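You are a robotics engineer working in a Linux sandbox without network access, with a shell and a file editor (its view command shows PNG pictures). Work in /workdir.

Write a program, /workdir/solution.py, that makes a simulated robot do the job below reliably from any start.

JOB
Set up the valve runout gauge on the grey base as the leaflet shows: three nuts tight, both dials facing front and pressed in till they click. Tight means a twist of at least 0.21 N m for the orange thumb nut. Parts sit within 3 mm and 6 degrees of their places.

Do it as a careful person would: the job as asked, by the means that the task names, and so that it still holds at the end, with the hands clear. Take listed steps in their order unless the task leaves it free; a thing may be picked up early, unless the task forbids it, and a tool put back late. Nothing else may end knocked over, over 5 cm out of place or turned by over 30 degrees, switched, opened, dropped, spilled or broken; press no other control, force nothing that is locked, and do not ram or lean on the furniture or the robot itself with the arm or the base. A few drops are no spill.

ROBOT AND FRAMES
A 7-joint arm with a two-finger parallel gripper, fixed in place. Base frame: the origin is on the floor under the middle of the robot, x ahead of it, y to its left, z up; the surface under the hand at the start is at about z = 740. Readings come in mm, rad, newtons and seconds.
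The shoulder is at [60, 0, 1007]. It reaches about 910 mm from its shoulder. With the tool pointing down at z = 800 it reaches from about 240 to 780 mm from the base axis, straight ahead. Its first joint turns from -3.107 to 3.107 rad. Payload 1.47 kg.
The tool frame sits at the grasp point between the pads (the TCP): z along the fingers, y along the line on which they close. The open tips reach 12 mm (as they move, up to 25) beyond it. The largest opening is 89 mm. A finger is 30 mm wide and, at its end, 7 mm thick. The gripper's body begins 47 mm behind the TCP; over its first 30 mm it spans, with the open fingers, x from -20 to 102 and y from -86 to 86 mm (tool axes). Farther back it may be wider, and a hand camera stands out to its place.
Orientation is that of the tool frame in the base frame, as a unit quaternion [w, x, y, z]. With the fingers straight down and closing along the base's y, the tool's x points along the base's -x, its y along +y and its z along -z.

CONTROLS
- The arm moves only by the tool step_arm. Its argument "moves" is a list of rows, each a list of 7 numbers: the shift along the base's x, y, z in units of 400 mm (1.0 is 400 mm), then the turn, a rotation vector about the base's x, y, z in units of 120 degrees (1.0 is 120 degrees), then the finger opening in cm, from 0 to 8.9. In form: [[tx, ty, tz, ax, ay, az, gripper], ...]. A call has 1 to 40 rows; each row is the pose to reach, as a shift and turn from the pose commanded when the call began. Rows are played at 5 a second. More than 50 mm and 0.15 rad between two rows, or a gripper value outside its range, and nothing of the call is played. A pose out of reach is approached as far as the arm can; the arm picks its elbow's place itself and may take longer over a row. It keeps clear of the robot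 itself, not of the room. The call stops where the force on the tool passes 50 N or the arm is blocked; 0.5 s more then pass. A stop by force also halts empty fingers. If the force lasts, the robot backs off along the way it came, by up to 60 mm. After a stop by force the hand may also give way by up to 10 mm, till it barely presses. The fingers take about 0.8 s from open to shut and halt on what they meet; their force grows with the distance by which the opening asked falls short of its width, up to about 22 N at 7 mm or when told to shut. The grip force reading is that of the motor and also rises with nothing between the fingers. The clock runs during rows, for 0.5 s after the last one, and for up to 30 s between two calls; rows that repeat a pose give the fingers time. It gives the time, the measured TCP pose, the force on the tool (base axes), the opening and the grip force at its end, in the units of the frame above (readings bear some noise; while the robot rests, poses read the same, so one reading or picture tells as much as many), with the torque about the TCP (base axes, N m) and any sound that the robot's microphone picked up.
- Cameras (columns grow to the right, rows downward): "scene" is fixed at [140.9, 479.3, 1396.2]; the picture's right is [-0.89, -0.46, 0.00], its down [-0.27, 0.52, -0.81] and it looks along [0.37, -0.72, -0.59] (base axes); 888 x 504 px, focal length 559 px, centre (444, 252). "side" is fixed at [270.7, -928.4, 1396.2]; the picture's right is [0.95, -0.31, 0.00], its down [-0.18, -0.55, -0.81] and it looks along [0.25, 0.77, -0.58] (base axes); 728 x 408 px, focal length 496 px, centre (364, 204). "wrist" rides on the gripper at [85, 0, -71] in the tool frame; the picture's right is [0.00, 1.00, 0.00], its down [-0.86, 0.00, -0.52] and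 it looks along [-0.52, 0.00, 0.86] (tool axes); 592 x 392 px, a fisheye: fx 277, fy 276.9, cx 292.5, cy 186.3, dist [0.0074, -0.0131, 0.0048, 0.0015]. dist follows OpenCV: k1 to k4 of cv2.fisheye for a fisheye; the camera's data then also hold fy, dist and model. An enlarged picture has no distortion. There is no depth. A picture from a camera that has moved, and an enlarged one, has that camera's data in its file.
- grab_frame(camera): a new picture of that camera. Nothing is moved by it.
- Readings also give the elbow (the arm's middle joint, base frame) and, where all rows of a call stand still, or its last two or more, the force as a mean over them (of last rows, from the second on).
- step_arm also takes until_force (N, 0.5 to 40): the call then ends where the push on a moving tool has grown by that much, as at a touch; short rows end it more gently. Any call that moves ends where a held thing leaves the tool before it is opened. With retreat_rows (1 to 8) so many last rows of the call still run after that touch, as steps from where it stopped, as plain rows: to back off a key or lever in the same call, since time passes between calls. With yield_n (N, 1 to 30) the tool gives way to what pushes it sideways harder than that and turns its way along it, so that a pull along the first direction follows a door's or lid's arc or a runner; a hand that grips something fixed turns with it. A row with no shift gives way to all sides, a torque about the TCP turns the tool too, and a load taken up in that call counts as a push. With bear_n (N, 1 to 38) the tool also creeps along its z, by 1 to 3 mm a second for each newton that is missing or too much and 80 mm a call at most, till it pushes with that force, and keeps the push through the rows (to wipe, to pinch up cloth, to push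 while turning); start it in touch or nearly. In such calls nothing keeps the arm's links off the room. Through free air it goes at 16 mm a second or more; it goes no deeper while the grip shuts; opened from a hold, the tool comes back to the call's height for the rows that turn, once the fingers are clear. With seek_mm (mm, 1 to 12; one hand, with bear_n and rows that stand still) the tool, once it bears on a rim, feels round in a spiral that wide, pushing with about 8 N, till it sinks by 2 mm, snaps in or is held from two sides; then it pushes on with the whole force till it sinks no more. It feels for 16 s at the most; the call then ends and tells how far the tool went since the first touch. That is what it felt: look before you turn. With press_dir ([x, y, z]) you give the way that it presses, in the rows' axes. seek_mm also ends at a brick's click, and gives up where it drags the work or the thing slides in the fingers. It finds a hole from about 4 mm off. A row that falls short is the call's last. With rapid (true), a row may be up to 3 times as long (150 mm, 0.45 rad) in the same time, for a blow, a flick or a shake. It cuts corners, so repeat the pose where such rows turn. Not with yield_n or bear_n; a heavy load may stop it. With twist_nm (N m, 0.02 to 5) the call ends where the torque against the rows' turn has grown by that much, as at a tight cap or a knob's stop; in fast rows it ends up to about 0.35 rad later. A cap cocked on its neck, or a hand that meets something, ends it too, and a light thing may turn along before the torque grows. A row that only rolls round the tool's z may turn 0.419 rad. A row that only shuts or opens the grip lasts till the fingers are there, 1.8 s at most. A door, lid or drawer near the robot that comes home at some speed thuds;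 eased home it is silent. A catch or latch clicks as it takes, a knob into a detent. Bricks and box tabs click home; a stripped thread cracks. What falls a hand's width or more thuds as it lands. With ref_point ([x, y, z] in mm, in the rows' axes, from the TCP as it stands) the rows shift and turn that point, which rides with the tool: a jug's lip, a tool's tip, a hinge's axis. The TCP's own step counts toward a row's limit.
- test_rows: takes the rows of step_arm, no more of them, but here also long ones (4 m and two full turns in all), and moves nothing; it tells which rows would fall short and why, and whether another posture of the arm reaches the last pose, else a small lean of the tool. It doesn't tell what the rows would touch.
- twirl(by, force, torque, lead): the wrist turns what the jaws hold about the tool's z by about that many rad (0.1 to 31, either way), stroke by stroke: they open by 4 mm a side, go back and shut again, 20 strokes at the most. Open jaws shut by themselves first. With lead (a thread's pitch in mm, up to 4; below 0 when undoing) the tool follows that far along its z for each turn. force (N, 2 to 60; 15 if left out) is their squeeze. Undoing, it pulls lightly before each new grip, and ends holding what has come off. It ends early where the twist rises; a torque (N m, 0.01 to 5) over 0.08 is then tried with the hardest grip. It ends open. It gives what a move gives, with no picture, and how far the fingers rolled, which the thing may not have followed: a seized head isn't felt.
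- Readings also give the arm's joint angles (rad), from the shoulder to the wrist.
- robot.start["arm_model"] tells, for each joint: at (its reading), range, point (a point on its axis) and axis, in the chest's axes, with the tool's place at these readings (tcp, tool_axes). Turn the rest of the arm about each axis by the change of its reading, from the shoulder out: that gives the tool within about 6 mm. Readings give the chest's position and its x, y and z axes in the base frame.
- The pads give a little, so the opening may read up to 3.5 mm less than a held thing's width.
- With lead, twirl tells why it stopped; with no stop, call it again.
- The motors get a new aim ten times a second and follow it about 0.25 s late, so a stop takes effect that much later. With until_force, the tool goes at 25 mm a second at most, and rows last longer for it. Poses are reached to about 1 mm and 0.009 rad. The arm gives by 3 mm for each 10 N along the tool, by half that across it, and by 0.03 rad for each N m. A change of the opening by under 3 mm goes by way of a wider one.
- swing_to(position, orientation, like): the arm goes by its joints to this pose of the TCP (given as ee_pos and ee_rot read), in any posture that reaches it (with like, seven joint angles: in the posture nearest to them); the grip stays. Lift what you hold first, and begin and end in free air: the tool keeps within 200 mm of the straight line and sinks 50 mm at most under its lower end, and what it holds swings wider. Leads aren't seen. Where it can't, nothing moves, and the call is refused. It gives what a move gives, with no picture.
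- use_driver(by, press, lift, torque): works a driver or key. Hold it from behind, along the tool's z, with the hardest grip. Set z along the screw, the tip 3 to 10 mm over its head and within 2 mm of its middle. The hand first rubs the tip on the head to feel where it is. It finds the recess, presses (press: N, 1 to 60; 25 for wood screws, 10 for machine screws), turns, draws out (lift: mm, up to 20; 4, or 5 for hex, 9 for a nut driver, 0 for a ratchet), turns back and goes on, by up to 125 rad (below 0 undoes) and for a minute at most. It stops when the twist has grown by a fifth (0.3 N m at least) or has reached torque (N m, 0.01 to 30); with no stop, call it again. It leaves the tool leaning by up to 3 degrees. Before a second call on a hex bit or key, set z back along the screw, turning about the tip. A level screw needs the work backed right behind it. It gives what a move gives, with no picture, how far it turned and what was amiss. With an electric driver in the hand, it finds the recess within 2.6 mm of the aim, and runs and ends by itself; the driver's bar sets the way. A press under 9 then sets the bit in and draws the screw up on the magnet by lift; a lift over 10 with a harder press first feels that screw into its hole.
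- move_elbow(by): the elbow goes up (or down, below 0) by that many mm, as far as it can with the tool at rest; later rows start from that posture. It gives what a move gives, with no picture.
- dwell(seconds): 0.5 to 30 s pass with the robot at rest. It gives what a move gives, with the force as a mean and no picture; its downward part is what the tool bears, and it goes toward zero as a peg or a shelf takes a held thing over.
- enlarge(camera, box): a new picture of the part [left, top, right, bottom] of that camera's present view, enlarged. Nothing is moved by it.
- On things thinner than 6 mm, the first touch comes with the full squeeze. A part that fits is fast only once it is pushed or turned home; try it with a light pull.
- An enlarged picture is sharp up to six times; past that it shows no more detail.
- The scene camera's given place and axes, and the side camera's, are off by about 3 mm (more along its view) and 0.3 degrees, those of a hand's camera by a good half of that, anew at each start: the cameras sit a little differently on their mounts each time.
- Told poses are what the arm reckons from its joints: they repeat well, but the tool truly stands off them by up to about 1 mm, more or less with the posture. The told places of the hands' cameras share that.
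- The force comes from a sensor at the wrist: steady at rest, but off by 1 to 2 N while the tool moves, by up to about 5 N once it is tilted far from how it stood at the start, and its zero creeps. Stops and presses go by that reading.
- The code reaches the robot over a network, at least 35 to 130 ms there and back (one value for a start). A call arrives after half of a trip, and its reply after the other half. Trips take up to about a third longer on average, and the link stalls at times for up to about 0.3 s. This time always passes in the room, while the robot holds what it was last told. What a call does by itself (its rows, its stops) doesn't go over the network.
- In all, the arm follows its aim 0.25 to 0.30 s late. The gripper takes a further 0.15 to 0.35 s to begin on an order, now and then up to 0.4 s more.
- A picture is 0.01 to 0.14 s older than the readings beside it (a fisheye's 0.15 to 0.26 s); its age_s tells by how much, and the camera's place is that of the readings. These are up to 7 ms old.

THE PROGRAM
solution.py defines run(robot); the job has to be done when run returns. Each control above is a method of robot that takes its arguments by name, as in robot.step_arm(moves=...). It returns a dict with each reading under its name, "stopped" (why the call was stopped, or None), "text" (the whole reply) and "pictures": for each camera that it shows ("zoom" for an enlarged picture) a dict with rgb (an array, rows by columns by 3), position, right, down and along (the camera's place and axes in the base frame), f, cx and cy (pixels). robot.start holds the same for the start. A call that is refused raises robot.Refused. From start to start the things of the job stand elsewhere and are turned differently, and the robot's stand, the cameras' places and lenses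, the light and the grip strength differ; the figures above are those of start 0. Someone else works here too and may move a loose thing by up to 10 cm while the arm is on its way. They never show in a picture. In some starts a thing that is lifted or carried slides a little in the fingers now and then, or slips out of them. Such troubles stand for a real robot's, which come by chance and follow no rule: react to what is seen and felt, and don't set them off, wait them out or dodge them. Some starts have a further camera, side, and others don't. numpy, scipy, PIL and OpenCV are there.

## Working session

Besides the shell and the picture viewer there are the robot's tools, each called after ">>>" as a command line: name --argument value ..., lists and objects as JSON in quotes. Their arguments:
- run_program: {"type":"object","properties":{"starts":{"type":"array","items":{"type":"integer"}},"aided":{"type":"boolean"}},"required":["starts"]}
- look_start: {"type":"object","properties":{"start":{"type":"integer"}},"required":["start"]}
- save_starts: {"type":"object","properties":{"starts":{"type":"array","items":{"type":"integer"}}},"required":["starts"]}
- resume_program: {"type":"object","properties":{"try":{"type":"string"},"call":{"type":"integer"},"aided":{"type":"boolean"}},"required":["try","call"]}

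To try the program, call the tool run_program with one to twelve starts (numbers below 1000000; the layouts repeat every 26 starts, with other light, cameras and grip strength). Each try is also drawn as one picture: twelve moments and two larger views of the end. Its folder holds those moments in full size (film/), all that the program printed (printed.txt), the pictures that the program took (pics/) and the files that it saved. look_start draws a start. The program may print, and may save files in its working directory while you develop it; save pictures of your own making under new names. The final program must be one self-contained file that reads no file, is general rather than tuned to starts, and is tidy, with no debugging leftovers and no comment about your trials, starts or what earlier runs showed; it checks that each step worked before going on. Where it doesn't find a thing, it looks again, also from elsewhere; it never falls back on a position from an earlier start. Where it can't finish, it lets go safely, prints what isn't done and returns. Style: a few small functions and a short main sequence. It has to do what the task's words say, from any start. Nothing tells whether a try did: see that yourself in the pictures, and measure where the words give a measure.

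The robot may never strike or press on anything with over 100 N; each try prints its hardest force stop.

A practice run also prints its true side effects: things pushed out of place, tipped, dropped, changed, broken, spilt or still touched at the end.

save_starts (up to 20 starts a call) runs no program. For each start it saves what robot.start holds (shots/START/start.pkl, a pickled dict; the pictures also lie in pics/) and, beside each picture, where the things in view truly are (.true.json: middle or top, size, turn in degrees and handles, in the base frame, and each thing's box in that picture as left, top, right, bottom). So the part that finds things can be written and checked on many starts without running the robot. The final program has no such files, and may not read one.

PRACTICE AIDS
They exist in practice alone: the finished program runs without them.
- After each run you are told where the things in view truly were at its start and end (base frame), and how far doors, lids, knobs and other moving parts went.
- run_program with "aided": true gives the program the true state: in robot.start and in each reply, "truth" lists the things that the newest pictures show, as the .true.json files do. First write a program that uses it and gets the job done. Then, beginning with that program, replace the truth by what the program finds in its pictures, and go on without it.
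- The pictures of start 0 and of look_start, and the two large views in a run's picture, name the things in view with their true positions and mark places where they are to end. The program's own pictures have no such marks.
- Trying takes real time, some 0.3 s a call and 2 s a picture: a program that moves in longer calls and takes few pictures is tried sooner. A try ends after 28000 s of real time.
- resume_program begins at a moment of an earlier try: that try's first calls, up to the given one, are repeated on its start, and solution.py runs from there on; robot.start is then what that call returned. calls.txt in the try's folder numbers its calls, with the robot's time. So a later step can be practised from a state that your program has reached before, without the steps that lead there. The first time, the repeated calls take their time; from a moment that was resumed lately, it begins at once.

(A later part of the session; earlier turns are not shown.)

```bash
cd /workdir; cat src/d_arm.py src/e_plan.py
```

```text
# ---------------------------------------------------------------- the arm's reach and bulk

SHOULDER = np.array([60.0, 0.0, 1007.0])
REACH = 641.0
DOWN = turn(X, 180)
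CAMERA = shift(85, 0, -71) @ turn(Y, -31.1) @ turn(Z, 90)


def fingertip(gap):
    """How far the fingers reach beyond the TCP."""
    return math.sqrt(55 ** 2 - (gap / 2 - 9) ** 2) - 30


def hand_boxes(width, gap):
    """Low and high corners of the boxes that hold the hand's half at +y, from width to gap."""
    h, tip = gap / 2, fingertip(width)
    return np.array([
        ((-16, h, tip - 39), (16, h + 7, tip)), ((-7.5, h, tip - 45), (7.5, h + 14, tip - 8)),
        ((-14, h - 2, tip - 60), (14, h + 24, tip - 41)),
        ((-14, h - 12, tip - 85), (14, h + 34, tip - 49)),
        ((-7, 30, -95), (7, min(h + 51, 87), tip - 58 - gap / 8)),
        ((-20, -52, -80), (31, 52, -45)), ((-38, -52, -150), (38, 52, -76)),
        ((-53, -53, -280), (53, 53, -140)), ((-56, -18, -120), (0, 18, -77)),
        ((74, -22, -96), (110, 22, -62)), ((30, -15, -126), (90, 15, -85))])


@functools.lru_cache(None)
def fingers(gap):
    return Shape([box(*corners.T) * (1, side, 1) for corners in hand_boxes(gap, gap)[:6]
                  for side in (-1, 1)], spacing=50)


def wrists(tools):
    """For tool poses: the wrist's centre, its distance from the shoulder, its bend and its roll."""
    x, y, z, tcp = np.moveaxis(tools[..., :3, :], -1, 0)
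    flange = tcp - 247 * z - SHOULDER
    unit = lambda v: v / (norm(v, axis=-1, keepdims=True) + 1e-9)
    across = lambda v: unit(v - (v * z).sum(-1, keepdims=True) * z)
    outward = unit(flange * (1, 1, 0))
    offset = across(outward + 0.5 * Z * (z * outward).sum(-1, keepdims=True).clip(0))
    wrist = flange - 76 * offset
    far = norm(wrist, axis=-1)
    pitch = (np.arcsin(wrist[..., 2] / far) - 0.22
             - np.arccos(np.clip((far ** 2 + 34700) / (702 * far), -1, 1)))[..., None]
    forearm = np.cos(pitch) * unit(wrist * (1, 1, 0)) + np.sin(pitch) * Z
    return (wrist + SHOULDER, far, np.arccos(np.clip((forearm * z).sum(-1), -1, 1)),
            np.arctan2(-(offset * y).sum(-1), (offset * x).sum(-1)))


def strain(tools):
    """How hard the arm finds these poses; infinite where it can't reach them."""
    _, far, bend, roll = wrists(tools)
    lean = np.degrees(np.arccos(np.clip(-tools[..., 2, 2], -1, 1)))
    cost = ((lean / 38) ** 2 + np.clip((far - 610) / 30, 0, None) + np.clip(2 - bend / 0.25, 0, None)
            + np.clip((abs(roll) - 2.6) / 0.4, 0, None))
    beyond = (far > REACH) | (far < 230) | (lean > 68) | ((abs(roll) > 2.95) & (far > 600))
    return np.where(beyond, np.inf, cost)


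def within_reach(T):
    """T, drawn toward the shoulder as far as the arm needs it."""
    for _ in range(4):
        wrist, far = wrists(T)[:2]
        inward = (SHOULDER - wrist) * (1, 1, 0)
        T = shift(inward / norm(inward) * max(far - REACH - 2, 0)) @ T
    return T


def box_distance(points, boxes):
    outside = np.maximum(np.maximum(boxes[:, 0] - points[:, None], points[:, None] - boxes[:, 1]), 0)
    return math.sqrt(np.einsum("ijk,ijk->ij", outside, outside).min(initial=1e4))


def bench_room(tools, boxes):
    """The height of the hand's lowest corner above the bench."""
    up = tools[..., 2, :3] * 1.0
    up[..., 1] = -abs(up[..., 1])
    lowest = up @ boxes.mean(1).T - abs(up) @ np.ptp(boxes, axis=1).T / 2
    return np.minimum(lowest.min(-1) + tools[..., 2, 3], wrists(tools)[0][..., 2] - 62) - BENCH


def room(tool, boxes, points, enough=20.0):
    """The least distance between the hand and the points, counted up to enough."""
    local = (points - tool[:3, 3]) @ tool[:3, :3]
    local[:, 1] = abs(local[:, 1])
    near = ((local > boxes.min((0, 1)) - enough) & (local < boxes.max((0, 1)) + enough)).all(1)
    return min(box_distance(local[near], boxes), enough)


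def to_polar(T):
    """A pose as bearing, radius and height about the shoulder, lean (two numbers) and roll."""
    x, y = T[:2, 3] - SHOULDER[:2]
    local = turn(Z, -math.degrees(math.atan2(y, x))) @ T
    axis = np.cross(-Z, local[:3, 2])
    lean = axis * math.atan2(norm(axis), -local[2, 2]) / (norm(axis) + 1e-12)
    upright = inv(nudged(DOWN, np.r_[0, 0, 0, lean])) @ local
    return np.r_[math.atan2(y, x), math.hypot(x, y), T[2, 3], lean[:2],
                 math.atan2(upright[1, 0], upright[0, 0])]


def from_polar(polar):
    bearing, radius, height, lean_x, lean_y, roll = polar
    local = nudged(DOWN, np.r_[radius, 0, height, lean_x, lean_y, 0]) @ turn(Z, math.degrees(roll))
    return shift(SHOULDER[:2], 0) @ turn(Z, math.degrees(bearing)) @ local


def sweep(*corners):
    """Poses, one for each row, along straight lines between polar corners."""
    poses = []
    for a, b in zip(corners, corners[1:]):
        marks = [from_polar(a + (b - a) * k / 12) for k in range(13)]
        steps = np.array([difference(B, A) for A, B in zip(marks, marks[1:])])
        count = 12 * max(norm(steps[:, :3], axis=1).max() / 42, norm(steps[:, 3:], axis=1).max() / 0.14)
        count = math.ceil(count - 1e-3)
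        poses += [within_reach(from_polar(a + (b - a) * (k + 1) / count)) for k in range(count)]
    return poses


def line(start, goal, step=40.0):
    delta = difference(goal, start)
    count = max(1, math.ceil(norm(delta[:3]) / step), math.ceil(norm(delta[3:]) / 0.13))
    return [nudged(start, delta * (k + 1) / count) for k in range(count)]


# ---------------------------------------------------------------- planning grips and hand-overs

SPARE = 10.0        # how much wider than a thing the fingers open
HOVER = 60.0        # how far short of a grip the hand stops to look
HAND_OVER = 4.0     # the cost of setting a thing down and taking it again
RANDOM = np.random.default_rng(0)

# Where the pads may bear: closing axis, width, and the middle and half sides of the patch.
PINCHES = {
    "vee": [(Y, 14, (0, 0, 14), (22, 0, 13)), (X, 44, (0, 0, 15), (0, 7, 15))],
    "stop": [(X, 44, (0, 0, 13), (0, 7, 11)), (Y, 23, (0, 0, 26), (2, 0, 2))],
    "valve": [(X, 7, (0, 5, 0), (0, 26, 0))],
    "roller": [(Y, 20, (-3, 0, 9), (12, 0, 9)), (X, 82, (16, 0, 11), (0, 1, 1)),
               (Z, 18, (-5, 0, 9), (14, 9, 0))],
    "arm": [(Y, 22, (-15, 0, 7), (38, 0, 7)), (Z, 14, (-15, 0, 7), (38, 10, 0))],
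    "nut": [(Y, 28, (0, 0, 8), (0, 0, 8))],
    "black": [(Y, 20, (0, 0, 44), (0, 0, 22))],
    "brass": [(Y, 20, (0, 0, 32), (0, 0, 20))],
    "dial": [(Y, 42, (-2, 0, 0), (6, 0, 0)), (X, 17, (0, 0, 0), (0, 10, 10))]}
# How far a thing may be tipped about its x and its y (degrees) and still fall on its feet.
TIPS = {"arm": (42, 69), "roller": (32, 60), "nut": (40, 40), "vee": (12, 42), "stop": (10, 35)}
ROUND_THE_BEZEL = [turn(X, angle) for angle in (15, -15, 30, -30, 45, -45)]

# A place for a thing: its pose, the thing that bears it, how far it slides in from above,
# and whether it is the thing's seat in the gauge.
Place = collections.namedtuple("Place", "pose owner lift final", defaults=(None, 0, False))
# Tool poses in a thing's frame, with the thing's width, the fingers' opening and a cost for each.
Grips = collections.namedtuple("Grips", "poses widths openings costs")
# One carry: the tool's pose for taking the thing, the thing's pose in the hand, and where it goes.
Step = collections.namedtuple("Step", "cost thing tool held width opening place")


@functools.lru_cache(None)
def grips(kind):
    """All good tool poses for holding a thing of the kind, in the thing's frame."""
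    found = []
    for axis, width, middle, half in PINCHES[kind]:
        patch = np.array(list(itertools.product(*(np.linspace(-h, h, h + 1) for h in half)))) + middle
        tip, boxes = fingertip(width), hand_boxes(width, width + SPARE)
        for roll, angle in itertools.product((0, 180), range(0, 360, 15)):
            facing = shift(middle) @ turn(axis, angle) @ turn(np.cross(Y, axis), 90) @ turn(Z, roll)
            for bite, offset in itertools.product((-7, -4, -1, 2, 5, 8, 11, 15, 20), (0, -5, 5, -10, 10)):
                tool = facing @ shift(offset, 0, bite - tip)
                x, _, z = apply(inv(tool), patch).T
                depth = np.minimum(16 - abs(x), 19.5 - abs(z - tip + 19.5))
                if depth.max() > 4 and room(tool, boxes, SHAPES[kind].skin, 3) > 2:
                    borne = patch[depth > 0]
                    cost = (6 / (2 + norm(borne.std(0))) + norm(borne.mean(0) - middle) / 12
                            + max(0, 9 - depth.max()) / 3 + abs(offset) / 30)
                    found.append((tool, width, min(width + SPARE, 89), cost + 4 * (width > 70)))
    if kind == "dial":
        found += [(spin @ tool, 42, opening, cost + 0.6) for tool, width, opening, cost in found
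                  for spin in ROUND_THE_BEZEL if width == 42 and cost < 2.2
                  and room(spin @ tool, hand_boxes(width, opening), SHAPES[kind].skin, 3) > 2]
    return Grips(*map(np.array, zip(*found)))


def tightness(gap, least):
    return np.where(gap < least, np.inf, np.clip((least + 3.5 - gap) / 1.9, 0, None) ** 2)


def prospects(kind, ways, place):
    """The tool's poses and their costs on an empty bench, for each twin and grip at the place."""
    tools = place.pose @ np.array(TWINS[kind])[:, None] @ ways.poses
    cost = np.where(tools[..., 2, 2] < -0.37, ways.costs, np.inf)
    if kind == "nut" and place.lift:
        off_axis = norm(apply(inv(place.pose), tools[..., :3, 3])[..., :2], axis=-1)
        cost[(tools[..., 2, 2] > -0.995) | (off_axis > 2.5)] = np.inf
    for width, opening in set(zip(ways.widths, ways.openings)):
        some = np.isfinite(cost) & (ways.widths == width)
        cost[some] += tightness(bench_room(tools[some], hand_boxes(width, opening)), 1.5)
    some = np.isfinite(cost)
    cost[some] += np.maximum(strain(tools[some]), strain(shift(0, 0, place.lift + 5) @ tools[some]))
    return tools, cost


def surroundings(points, centre):
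    """The points near centre, thinned out where only the bulk of the hand can come."""
    far = norm(points - centre, axis=1)
    return np.vstack([points[far < 70], thinned(points[(far >= 70) & (far < 380)], 7)])


def crowding(tool, width, opening, points):
    """The cost of the hand's nearness to the points, on its way in along the tool's z."""
    boxes = hand_boxes(width, opening)
    boxes[:, 0, 2] -= HOVER
    boxes[5:] += np.array([-2, 2])[:, None]
    cost = tightness(room(tool, boxes, points, 5), 1.0)
    return cost + tightness(norm(points - wrists(tool)[0], axis=1).min(initial=99), 66) if cost < 9 else np.inf


def cheapest_chain(table, ends):
    """The cheapest way from place 0 to one of the ends, as its cost and a list of (place, grip)."""
    left = np.where(ends, 0, np.inf)
    for _ in range(4 if len(table) > 2 else 1):
        onward = table + left[:, None]
        onward[0] = np.inf
        totals = table + onward.min(0)
        left = np.where(ends, 0, totals.min(1) + HAND_OVER)
    chain, place = [], 0
    while np.isfinite(left[0]) and not ends[place]:
        way = totals[place].argmin()
        chain += [(place, way), (onward[:, way].argmin(), way)]
        place = chain[-1][0]
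    return left[0], chain


def first_step(thing, ways, places, ends, points):
    """Plans from the first of the places to an end, testing for room only what the plan uses."""
    tools, costs = map(np.array, zip(*(prospects(thing.kind, ways, place) for place in places)))
    table, tested, near = costs.min(1), set(), {}
    while True:
        cost, chain = cheapest_chain(table, np.array(ends))
        chain = [(place, costs[place, :, way].argmin(), way) for place, way in chain]
        if tested.issuperset(chain):
            break
        for place, twin, way in set(chain) - tested:
            if place not in near:
                near[place] = surroundings(points, apply(places[place].pose, thing.shape.centre))
            costs[place, twin, way] += crowding(
                tools[place, twin, way], ways.widths[way], ways.openings[way], near[place])
            table[place, way] = costs[place, :, way].min()
        tested.update(chain)
    if not chain:
        return None
    take, give, way = tools[chain[0]], tools[chain[1]], chain[0][2]
    held = inv(take) @ places[0].pose
    log("plan", thing.kind, cost, "steps", len(chain) // 2, "tested", len(tested), "w", ways.widths[way], ways.openings[way], "polar", np.degrees(to_polar(take)[3:]).round(), np.degrees(to_polar(give)[3:]).round(), "grip", ways.poses[way][:3, 3].round())  # DEV
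    return Step(cost, thing, take, held, ways.widths[way], ways.openings[way],
                places[chain[1][0]]._replace(pose=give @ held))


def free_spot(thing, scene):
    """A spot of the bench that is easy to reach and far from everything but the thing."""
    spots = np.mgrid[380:640:10, -280:281:10].reshape(2, -1).T + (0, scene.base.centre[1])
    free = np.minimum(cKDTree(scene.points(thing)[:, :2]).query(spots)[0], 120)
    return spots[np.argmax(free - abs(norm(spots - SHOULDER[:2], axis=1) - 450) / 6)]


def resting_places(thing, scene):
    """Places where the thing may be set down for a while: on the free bench, or in the holder."""
    spot, others = free_spot(thing, scene), cKDTree(scene.points(thing))
    lies = LYING[thing.kind][:{"valve": 1, "arm": 4, "roller": 4}.get(thing.kind, 2)]
    poses = [shift(spot, 0) @ T for lie in lies for T in headings(thing.kind, laid(thing.kind, lie), 12)]
    places = [Place(T) for T in poses if others.query(apply(T, thing.shape.skin[::9]))[0].min() > 8]
    for holder in scene.of_kind("holder") if thing.kind == "dial" else ():
        for pose in holder.pose @ np.array(KEEPERS["dial"][1]):
            if all(norm(other.centre - pose[:3, 3]) > 40 for other in scene.others(thing, holder)):
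                places.append(Place(pose, holder, 36))
    return places


def plan_to_seat(thing, seat, scene):
    """The first step of the easiest way to the seat, with changes of grip if they are needed."""
    ways, points, places = grips(thing.kind), scene.points(thing), [Place(thing.pose), seat]
    step = first_step(thing, ways, places, [False, True], points)
    if step and step.cost < 2 * HAND_OVER + 4:
        return step
    places += resting_places(thing, scene)
    return first_step(thing, ways, places, [place is seat for place in places], points)


def plan_upright(thing, scene):
    """The first step toward letting go of an overturned thing so that it falls on its feet."""
    if thing.kind not in TIPS or thing.pose[2, 2] > 0.7:
        return None
    spot, places = free_spot(thing, scene), [Place(thing.pose)] + resting_places(thing, scene)
    tips = [turn(axis, part * most) for axis, most in zip((X, Y), TIPS[thing.kind]) for part in (-1, 1)]
    tipped = [Place(shift(spot, 2) @ T) for tip in tips for T in headings(thing.kind, laid(thing.kind, tip), 12)]
    ends = [False] * len(places) + [True] * len(tipped)
    return first_step(thing, grips(thing.kind), places + tipped, ends, scene.points(thing))


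def plan_aside(thing, scene, ways):
    """A step to a resting place."""
    places = [Place(thing.pose)] + resting_places(thing, scene)
    return first_step(thing, ways, places, [place is not places[0] for place in places], scene.points(thing))


def next_step(parts, seat, scene):
    """Brings one of the parts nearer to the seat, or takes away what is in its way."""
    steps = ([step for thing in parts if (step := plan_to_seat(thing, seat, scene))]
             or [step for thing in parts if (step := plan_upright(thing, scene))])
    if steps:
        return min(steps, key=lambda step: step.cost)
    neighbours = [thing for thing in scene.others(*parts) if thing.kind in PINCHES and not thing.seated
                  and any(cKDTree(part.skin).query(thing.skin)[0].min() < 25 for part in parts)]
    return next(filter(None, (plan_aside(thing, scene, grips(thing.kind)) for thing in neighbours)), None)


def fingertip_poses(thing):
    """Poses in which the shut fingertips bear on the top of the thing, the easiest first."""
    skin = thing.skin
    tops = thinned(skin[skin[:, 2] > skin[:, 2].max() - 2.5], 12)
    leans = [turn(Z, heading) @ turn(Y, lean) @ turn(Z, roll) @ DOWN for roll in range(0, 360, 30)
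             for lean, heading in [(0, 0), *itertools.product((20, 40), range(0, 360, 60))]]
    tools = np.array([shift(top) @ lean @ shift(0, 0, -fingertip(0)) for top in tops for lean in leans])
    costs = strain(tools) + norm((tools[:, :3, 3] - thing.centre)[:, :2], axis=1) / 15
    return tools[np.argsort(costs + RANDOM.uniform(0, 0.5, len(costs)))[:np.isfinite(costs).sum()]]


def level_paths(passable, step=5):
    """Chains of level shifts that are all passable, the shortest first."""
    steps = sorted(itertools.product((-step, 0, step), repeat=2), key=norm)
    queue, seen = [[(0, 0, 0)]], set()
    for path in queue:
        if len(path) > 3:
            yield path
        for dx, dy in steps if len(path) < 40 else ():
            move = (path[-1][0] + dx, path[-1][1] + dy, 0)
            if move not in seen and passable(move):
                queue.append(path + [move])
            seen.add(move)


def plan_drag(thing, scene):
    """Poses in which the shut fingertips wipe a cornered thing into the open, or toward it."""
    points, skin = surroundings(scene.points(thing), thing.centre), thing.skin[::5]
    walls, rated = cKDTree(points[points[:, 2] > skin[:, 2].min() + 4]), []
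    clear = lambda tool: strain(tool) + crowding(tool, 0, 0, points) < 9
    struck = functools.cache(lambda move, slack: thing.shape.holds(
        apply(inv(thing.pose), walls.data - move), -slack).sum())
    for slack, tool in itertools.product((2, 5), itertools.islice(filter(clear, fingertip_poses(thing)), 25)):
        for path in level_paths(lambda move: struck(move, slack) <= struck((0, 0, 0), slack)
                                and clear(shift(move) @ tool)):
            free = walls.query(skin + path[-1])[0].min() - max(norm(thing.centre + path[-1] - SHOULDER) - 740, 0)
            if free > 22:
                return [shift(move) @ tool for move in path]
            rated.append((free - slack + norm(path[-1]) / 10 + RANDOM.uniform(0, 3), (tool, path)))
    if not rated:
        raise Mishap("the fingers can't get at it")
    tool, path = ranked(rated)[0][1]
    return [shift(move) @ tool for move in path]


class Scene:
    """What is known to be on the bench, and where things were looked for in vain."""

    def __init__(self, base):
        self.base, self.things, self.clutter, self.misses = base, [base], np.zeros((0, 3)), []
        self.stale = True

    def of_kind(self, kind):
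        return [thing for thing in self.things if thing.kind == kind]

    def others(self, *left_out):
        return [thing for thing in self.things if thing not in left_out]

    def points(self, *left_out):
        return np.vstack([self.clutter] + [thing.skin for thing in self.others(*left_out)])

    def on_base(self, thing):
        below = apply(inv(self.base.pose), [thing.centre]) * (1, 1, 0) - 8 * Z
        return self.base.shape.holds(below, 10).any()

    def doubts(self, thing):
        """How often a close look failed to find such a thing at its place."""
        return sum(miss.kind == thing.kind and norm(miss.centre - thing.centre) < 6 for miss in self.misses)

    def open_seats(self):
        """The seats that are still empty, in the leaflet's order, as (kind, place)."""
        seats = []
        for kind, spot, lift in SEATS:
            pose = self.base.pose @ shift(spot)
            near = lambda thing: norm(thing.pose[:3, 3] - pose[:3, 3])
            if not any(thing.seated and near(thing) < 10 for thing in self.of_kind(kind)):
                arms = self.of_kind("arm") if kind == "dial" else []
                seats.append((kind, Place(pose, min(arms, key=near, default=self.base), lift, True)))
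        return seats
```

```bash
cd /workdir; cat src/f_hand.py src/g_survey.py
```

```text
# ---------------------------------------------------------------- moving and looking

class Mishap(Exception):
    """A step went wrong and may be tried again."""


# A held thing, its pose in the tool's frame and its width between the pads.
Load = collections.namedtuple("Load", "thing pose width")


class Hand:
    """The arm, its gripper and its camera."""

    def __init__(self, robot):
        self.robot, self.lens = robot, robot.start["pictures"]["wrist"]
        self.mount_error, self.balance, self.load, self.clicked = np.eye(4), None, None, False
        self.note(robot.start)
        self.opening = self.gap

    def note(self, reply):
        self.reply, self.gap = reply, reply["finger_gap"]
        self.joints, self.force = np.array(reply["joint angles"]), np.array(reply["contact_force"])
        self.tool = shift(reply["ee_pos"])
        self.tool[:3, :3] = Rotation.from_quat(np.roll(reply["ee_rot"], -1)).as_matrix()
        self.clicked |= bool(re.search("heard:.*(snap|click)", reply["text"]))
        if self.load and self.gap < self.load.width * 0.75 - 2:
            self.load = None
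            raise Mishap("it slipped out of the fingers")

    def play(self, poses, rest=0, **options):
        """Runs through the poses; tells whether the arm got to the last one."""
        poses = list(poses) or [self.tool]
        poses += poses[-1:] * rest
        scale = np.repeat([400, math.radians(120)], 3)
        for first in range(0, len(poses), 40):
            part = poses[first:first + 40]
            rows = [[*map(float, difference(T, self.tool) / scale), min(float(self.opening) / 10, 8.9)]
                    for T in part]
            self.note(self.robot.step_arm(moves=rows, **options))
            miss = difference(part[-1], self.tool)
            if self.reply["stopped"] or norm(miss[:3]) > 5 or norm(miss[3:]) > 0.06:
                return False
        return True

    def move(self, goal, step=40.0, **options):
        return self.play(line(self.tool, goal, step), **options)

    def grip(self, opening):
        self.opening, self.load = opening, None
        self.play([], rest=2)

    def untwist(self):
        """Brings the elbow back over the line from shoulder to wrist, high above the bench."""
        start = to_polar(self.tool)
        top = np.r_[start[:2], max(start[2], 1000), start[3:]]
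        self.play(sweep(start, top, np.r_[top[0], min(top[1], 520), top[2:]]))
        posture = [float(start[0]), 0.3, 0, 1.6, 0, 1.2, float(wrists(self.tool)[3])]
        if self.tool[2, 3] > 950:
            with contextlib.suppress(self.robot.Refused):
                self.note(self.robot.swing_to(position=self.reply["ee_pos"],
                                              orientation=self.reply["ee_rot"], like=posture))

    def routes(self, goal):
        """Ways to goal as (up, across, down), the lowest and straightest first."""
        start, end = to_polar(self.tool), to_polar(goal)
        wound = lambda angle, near: angle + math.tau * round((near - angle) / math.tau)
        start[5] = wound(start[5], self.joints[6] + self.joints[4] * max(math.cos(self.joints[5]), 0))
        roll = wrists(goal)[3]
        if abs(wound(roll, start[5])) < math.pi + 0.03:
            roll = wound(roll, start[5])
        end[5] = wound(end[5], roll)
        for rise, radius in sorted(itertools.product(range(0, 300, 25), (900, 600, 480)),
                                   key=lambda way: way[0] - way[1] / 4):
            height = min(max(start[2], end[2]) + rise, max(start[2], end[2], 1150))
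            tops = [np.r_[p[0], r, height, p[3:]] for p in (start, end)
                    for r in (p[1], min(p[1], radius))]
            yield sweep(start, tops[0]), sweep(*tops[:2], *tops[:1:-1]), sweep(tops[2], end)

    def bulk(self, opening):
        """Boxes that hold the hand and its load while the fingers go to the opening."""
        gaps = sorted((self.gap, self.gap if self.load else opening))
        boxes = np.vstack([hand_boxes(0, gaps[1]), hand_boxes(0, gaps[0])[:4]])
        if self.load:
            corners = apply(self.load.pose, self.load.thing.shape.vertices)
            corners = np.vstack([corners, corners * (1, -1, 1)])
            boxes = np.vstack([boxes, [(corners.min(0), corners.max(0))]])
        return boxes

    def travel(self, goal, points, opening=0):
        """Takes the hand to goal over everything on the bench; tells whether it got there."""
        for attempt in range(3):
            if attempt or abs(self.joints[2]) > (1.5 if self.load else 0.8):
                self.untwist()
            boxes = self.bulk(opening)
            up, across, down = next(
                (route for route in self.routes(goal)
                 if all(bench_room(T, boxes) > 15 and room(T, boxes, points) > 15 for T in route[1])),
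                ([], [], []))
            if up and up[-1][2, 3] > self.tool[2, 3] + 2 and not self.play(up):
                continue
            self.opening = opening
            if self.play(across + across[-1:] + down, rest=4) and norm(difference(goal, self.tool)[:3]) < 30:
                return True
        return False

    def look(self, target=None, half=150):
        """A square picture of the hand camera about the target, half pixels to each side of it."""
        middle = np.array([self.lens["cx"], self.lens["cy"]])
        if target is not None:
            sight = apply(inv(self.tool @ CAMERA), target)
            aside = norm(sight[:2]) + 1e-6
            middle += sight[:2] / aside * self.lens["f"] * math.atan2(aside, sight[2])
        middle = np.clip(middle, half, np.array(self.lens["rgb"].shape[1::-1]) - half).astype(int)
        reply = self.robot.enlarge(camera="wrist", box=np.r_[middle - half, middle + half].tolist())
        view = View(reply["pictures"]["zoom"], self.tool, self.gap, self.mount_error, self.balance)
        log("look", view=view)  # DEV
        self.balance = view.balance
        return view


def viewpoint(target, distance, heading, tilt):
    """The tool pose from which the hand camera looks at target; tilt 31 looks straight down."""
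    return (shift(target) @ turn(Z, heading) @ DOWN @ turn(Y, tilt)
            @ shift(-apply(CAMERA, (0, 0, distance))))


def best_viewpoint(target, distance, inner):
    """An easy pose for a look at target from above, with the wrist toward the spot inner."""
    tilts, headings = np.mgrid[31:0:-10, 0:360:30].reshape(2, -1)
    tools = np.array([viewpoint(target, distance, h, t) for h, t in zip(headings, tilts)])
    wrist, far = wrists(tools)[:2]
    cost = np.minimum(strain(tools), far / 50) + (31 - tilts) / 12 + norm(wrist[:, :2] - inner, axis=1) / 150
    return within_reach(tools[cost.argmin()])


# ---------------------------------------------------------------- surveying the bench

COUNTS = dict(holder=1, rest=1, vee=2, stop=1, arm=2, nut=3, roller=1, brass=1, dial=2, black=1, valve=1)
BARE, TAPE = ((33, 80), (0.11, 0.34), (0.3, 9)), ((38, 56), (0.3, 1), (0.62, 9))
WORKPLACE = 360.0   # how far the parts are laid out to either side of the base's middle
# The rounds of a survey: the spots to look at (x, and y from the base's middle), how things are
# taken to lie, and how sure a find has to be. The spots differ a little from survey to survey.
ROUNDS = [
    ([(460, -300), (700, -300), (720, -100), (460, -100), (460, 100), (720, 100), (700, 300), (460, 300)],
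     (USUAL, ANY_SIDE), 0.75),
    ([(380, 200), (590, 300), (780, 200), (590, 0), (380, 0), (380, -200), (590, -300), (780, -200)],
     (USUAL, ANY_SIDE, ANYHOW), 0.65)]


def find_base(hand):
    """Finds the base, and how the hand camera truly sits."""
    for y in (0, -150, 150):
        hand.travel(best_viewpoint((600, y, BENCH), 510, (300, y)), np.zeros((0, 3)), 89)
        views = [hand.look(half=170)]
        sure, pose = (search("base", views, []) or [(0, None)])[0]
        if sure > 0.75:
            break
    else:
        return None
    base = Thing("base", pose)
    for heading in (100, 0, -100):
        hand.travel(within_reach(viewpoint(apply(pose, (5, -30, 30)), 260, heading, 10)), base.skin, 89)
        views.append(hand.look())
    hand.mount_error = calibrate(base, views)
    log("base", base.pose, "mount", hand.mount_error)  # DEV
    return base


def surest(kind, found, scene):
    """Of the found (sureness, pose) pairs, the best ones for the things that the scene lacks."""
    rated, taken, picked = [], scene.of_kind(kind), []
    for sure, T in found:
        thing = Thing(kind, T)
        astray = abs(thing.centre[1] - scene.base.centre[1]) > WORKPLACE
        rated.append((sure - 0.2 * astray - 0.06 * scene.doubts(thing), thing))
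    for sure, thing in ranked(rated):
        if len(taken) < COUNTS[kind] and not any(thing.overlaps(other) for other in taken):
            taken.append(thing)
            picked.append((sure, thing))
    return picked


def candidates(kind, scene, views, hints, manners):
    """The likeliest things of the kind, with their sureness. hints are poses to try first."""
    keeper, places = KEEPERS.get(kind, (None, []))
    hints = hints + [thing.pose @ place for thing in scene.of_kind(keeper) for place in places]
    near = lambda T: best_views(views, apply(T, SHAPES[kind].centre))
    found = [judge(kind, T, near(T), scene.things, FLAT) for T in hints]
    lacking = COUNTS[kind] - len(scene.of_kind(kind))
    certain = lambda: sum(sure > 0.9 for sure, _ in surest(kind, found, scene)) == lacking
    for manner in manners:
        if not certain():
            found += search(kind, views, scene.things, manner)
        if not certain() and manner != USUAL:
            found += [propped(kind, sure, T, near(T), scene.things) for sure, T in ranked(found)[:5]]
    return surest(kind, found, scene)


def add_missing(scene, views, hints, manners, least):
    """Adds to the scene what it lacks and the views show."""
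    for kind, count in COUNTS.items():
        if len(scene.of_kind(kind)) < count:
            poses = [thing.pose for thing in hints if thing.kind == kind]
            for sure, thing in candidates(kind, scene, views, poses, manners):
                log("found" if sure > least else "cand", kind, sure, thing.pose)  # DEV
                if sure > least:
                    scene.things.append(thing)


def find_clutter(scene, views):
    """Points that fill whatever else stands on the bench: no view shows bare bench behind them."""
    middle = scene.base.centre[1]
    cells = np.mgrid[310:930:7, middle - 520:middle + 520:7, BENCH + 5:BENCH + 110:8].transpose(1, 2, 3, 0)
    free, strange = np.zeros((2, *cells.shape[:3]), bool)
    for view in views:
        pixels = view.project(cells)[0]
        shown, bare = view.shows(pixels), view.coloured(BARE) | view.coloured(TAPE)
        bare = cv2.morphologyEx(bare.astype(np.uint8), cv2.MORPH_OPEN, np.ones((5, 5))) > 0
        known = np.any([view.silhouette(thing.shape, thing.pose, 4) for thing in scene.things], axis=0)
        free |= shown & view.at(bare, pixels)
        strange |= shown & ~view.at(bare | known, pixels)
    filled = strange & ~free
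    filled[..., 0] = cv2.morphologyEx(filled[..., 0].astype(np.uint8), cv2.MORPH_OPEN, np.ones((2, 2)))
    points = cells[np.logical_and.accumulate(filled, axis=2)]
    return points[cKDTree(scene.points()[:, :2]).query(points[:, :2])[0] > 9]


def mark_seated(scene, before):
    """Notes the parts that have fallen into their seats, and a valve that has stayed in its own."""
    for kind, seat in scene.open_seats():
        if kind not in ("nut", "dial", "valve") or any(old.kind == kind and old.seated for old in before):
            for thing in scene.of_kind(kind):
                if thing.shape.holds(apply(inv(seat.pose), thing.skin), 2.5).all():
                    thing.pose, thing.seated = seat.pose, True


def survey(hand, scene):
    """Finds anew all that lies loose, the valve too till the roller holds it down."""
    points, middle, views = scene.points(), scene.base.centre[1], []
    clamped = any(roller.seated for roller in scene.of_kind("roller"))
    loose = [thing for thing in scene.things
             if thing.kind in COUNTS and (not thing.seated or thing.kind == "valve" and not clamped)]
    scene.things, scene.clutter = scene.others(*loose), np.zeros((0, 3))
    hints = loose + [Thing(kind, seat.pose) for kind, seat in scene.open_seats()[:1]]
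    for spots, manners, least in ROUNDS:
        for x, y in spots + RANDOM.uniform(-20, 20, 2):
            hand.travel(best_viewpoint((x, middle + y, BENCH), 370, (500, middle)), points, 89)
            views.append(hand.look())
        if not scene.of_kind("leaflet"):
            scene.things.append(find_leaflet(scene.base, views))
            log("leaflet", scene.things[-1].pose)  # DEV
        add_missing(scene, views, hints, manners, least)
        if all(len(scene.of_kind(kind)) == count for kind, count in COUNTS.items()):
            break
    mark_seated(scene, loose)
    scene.clutter = find_clutter(scene, views)
    log("clutter", len(scene.clutter))  # DEV
```

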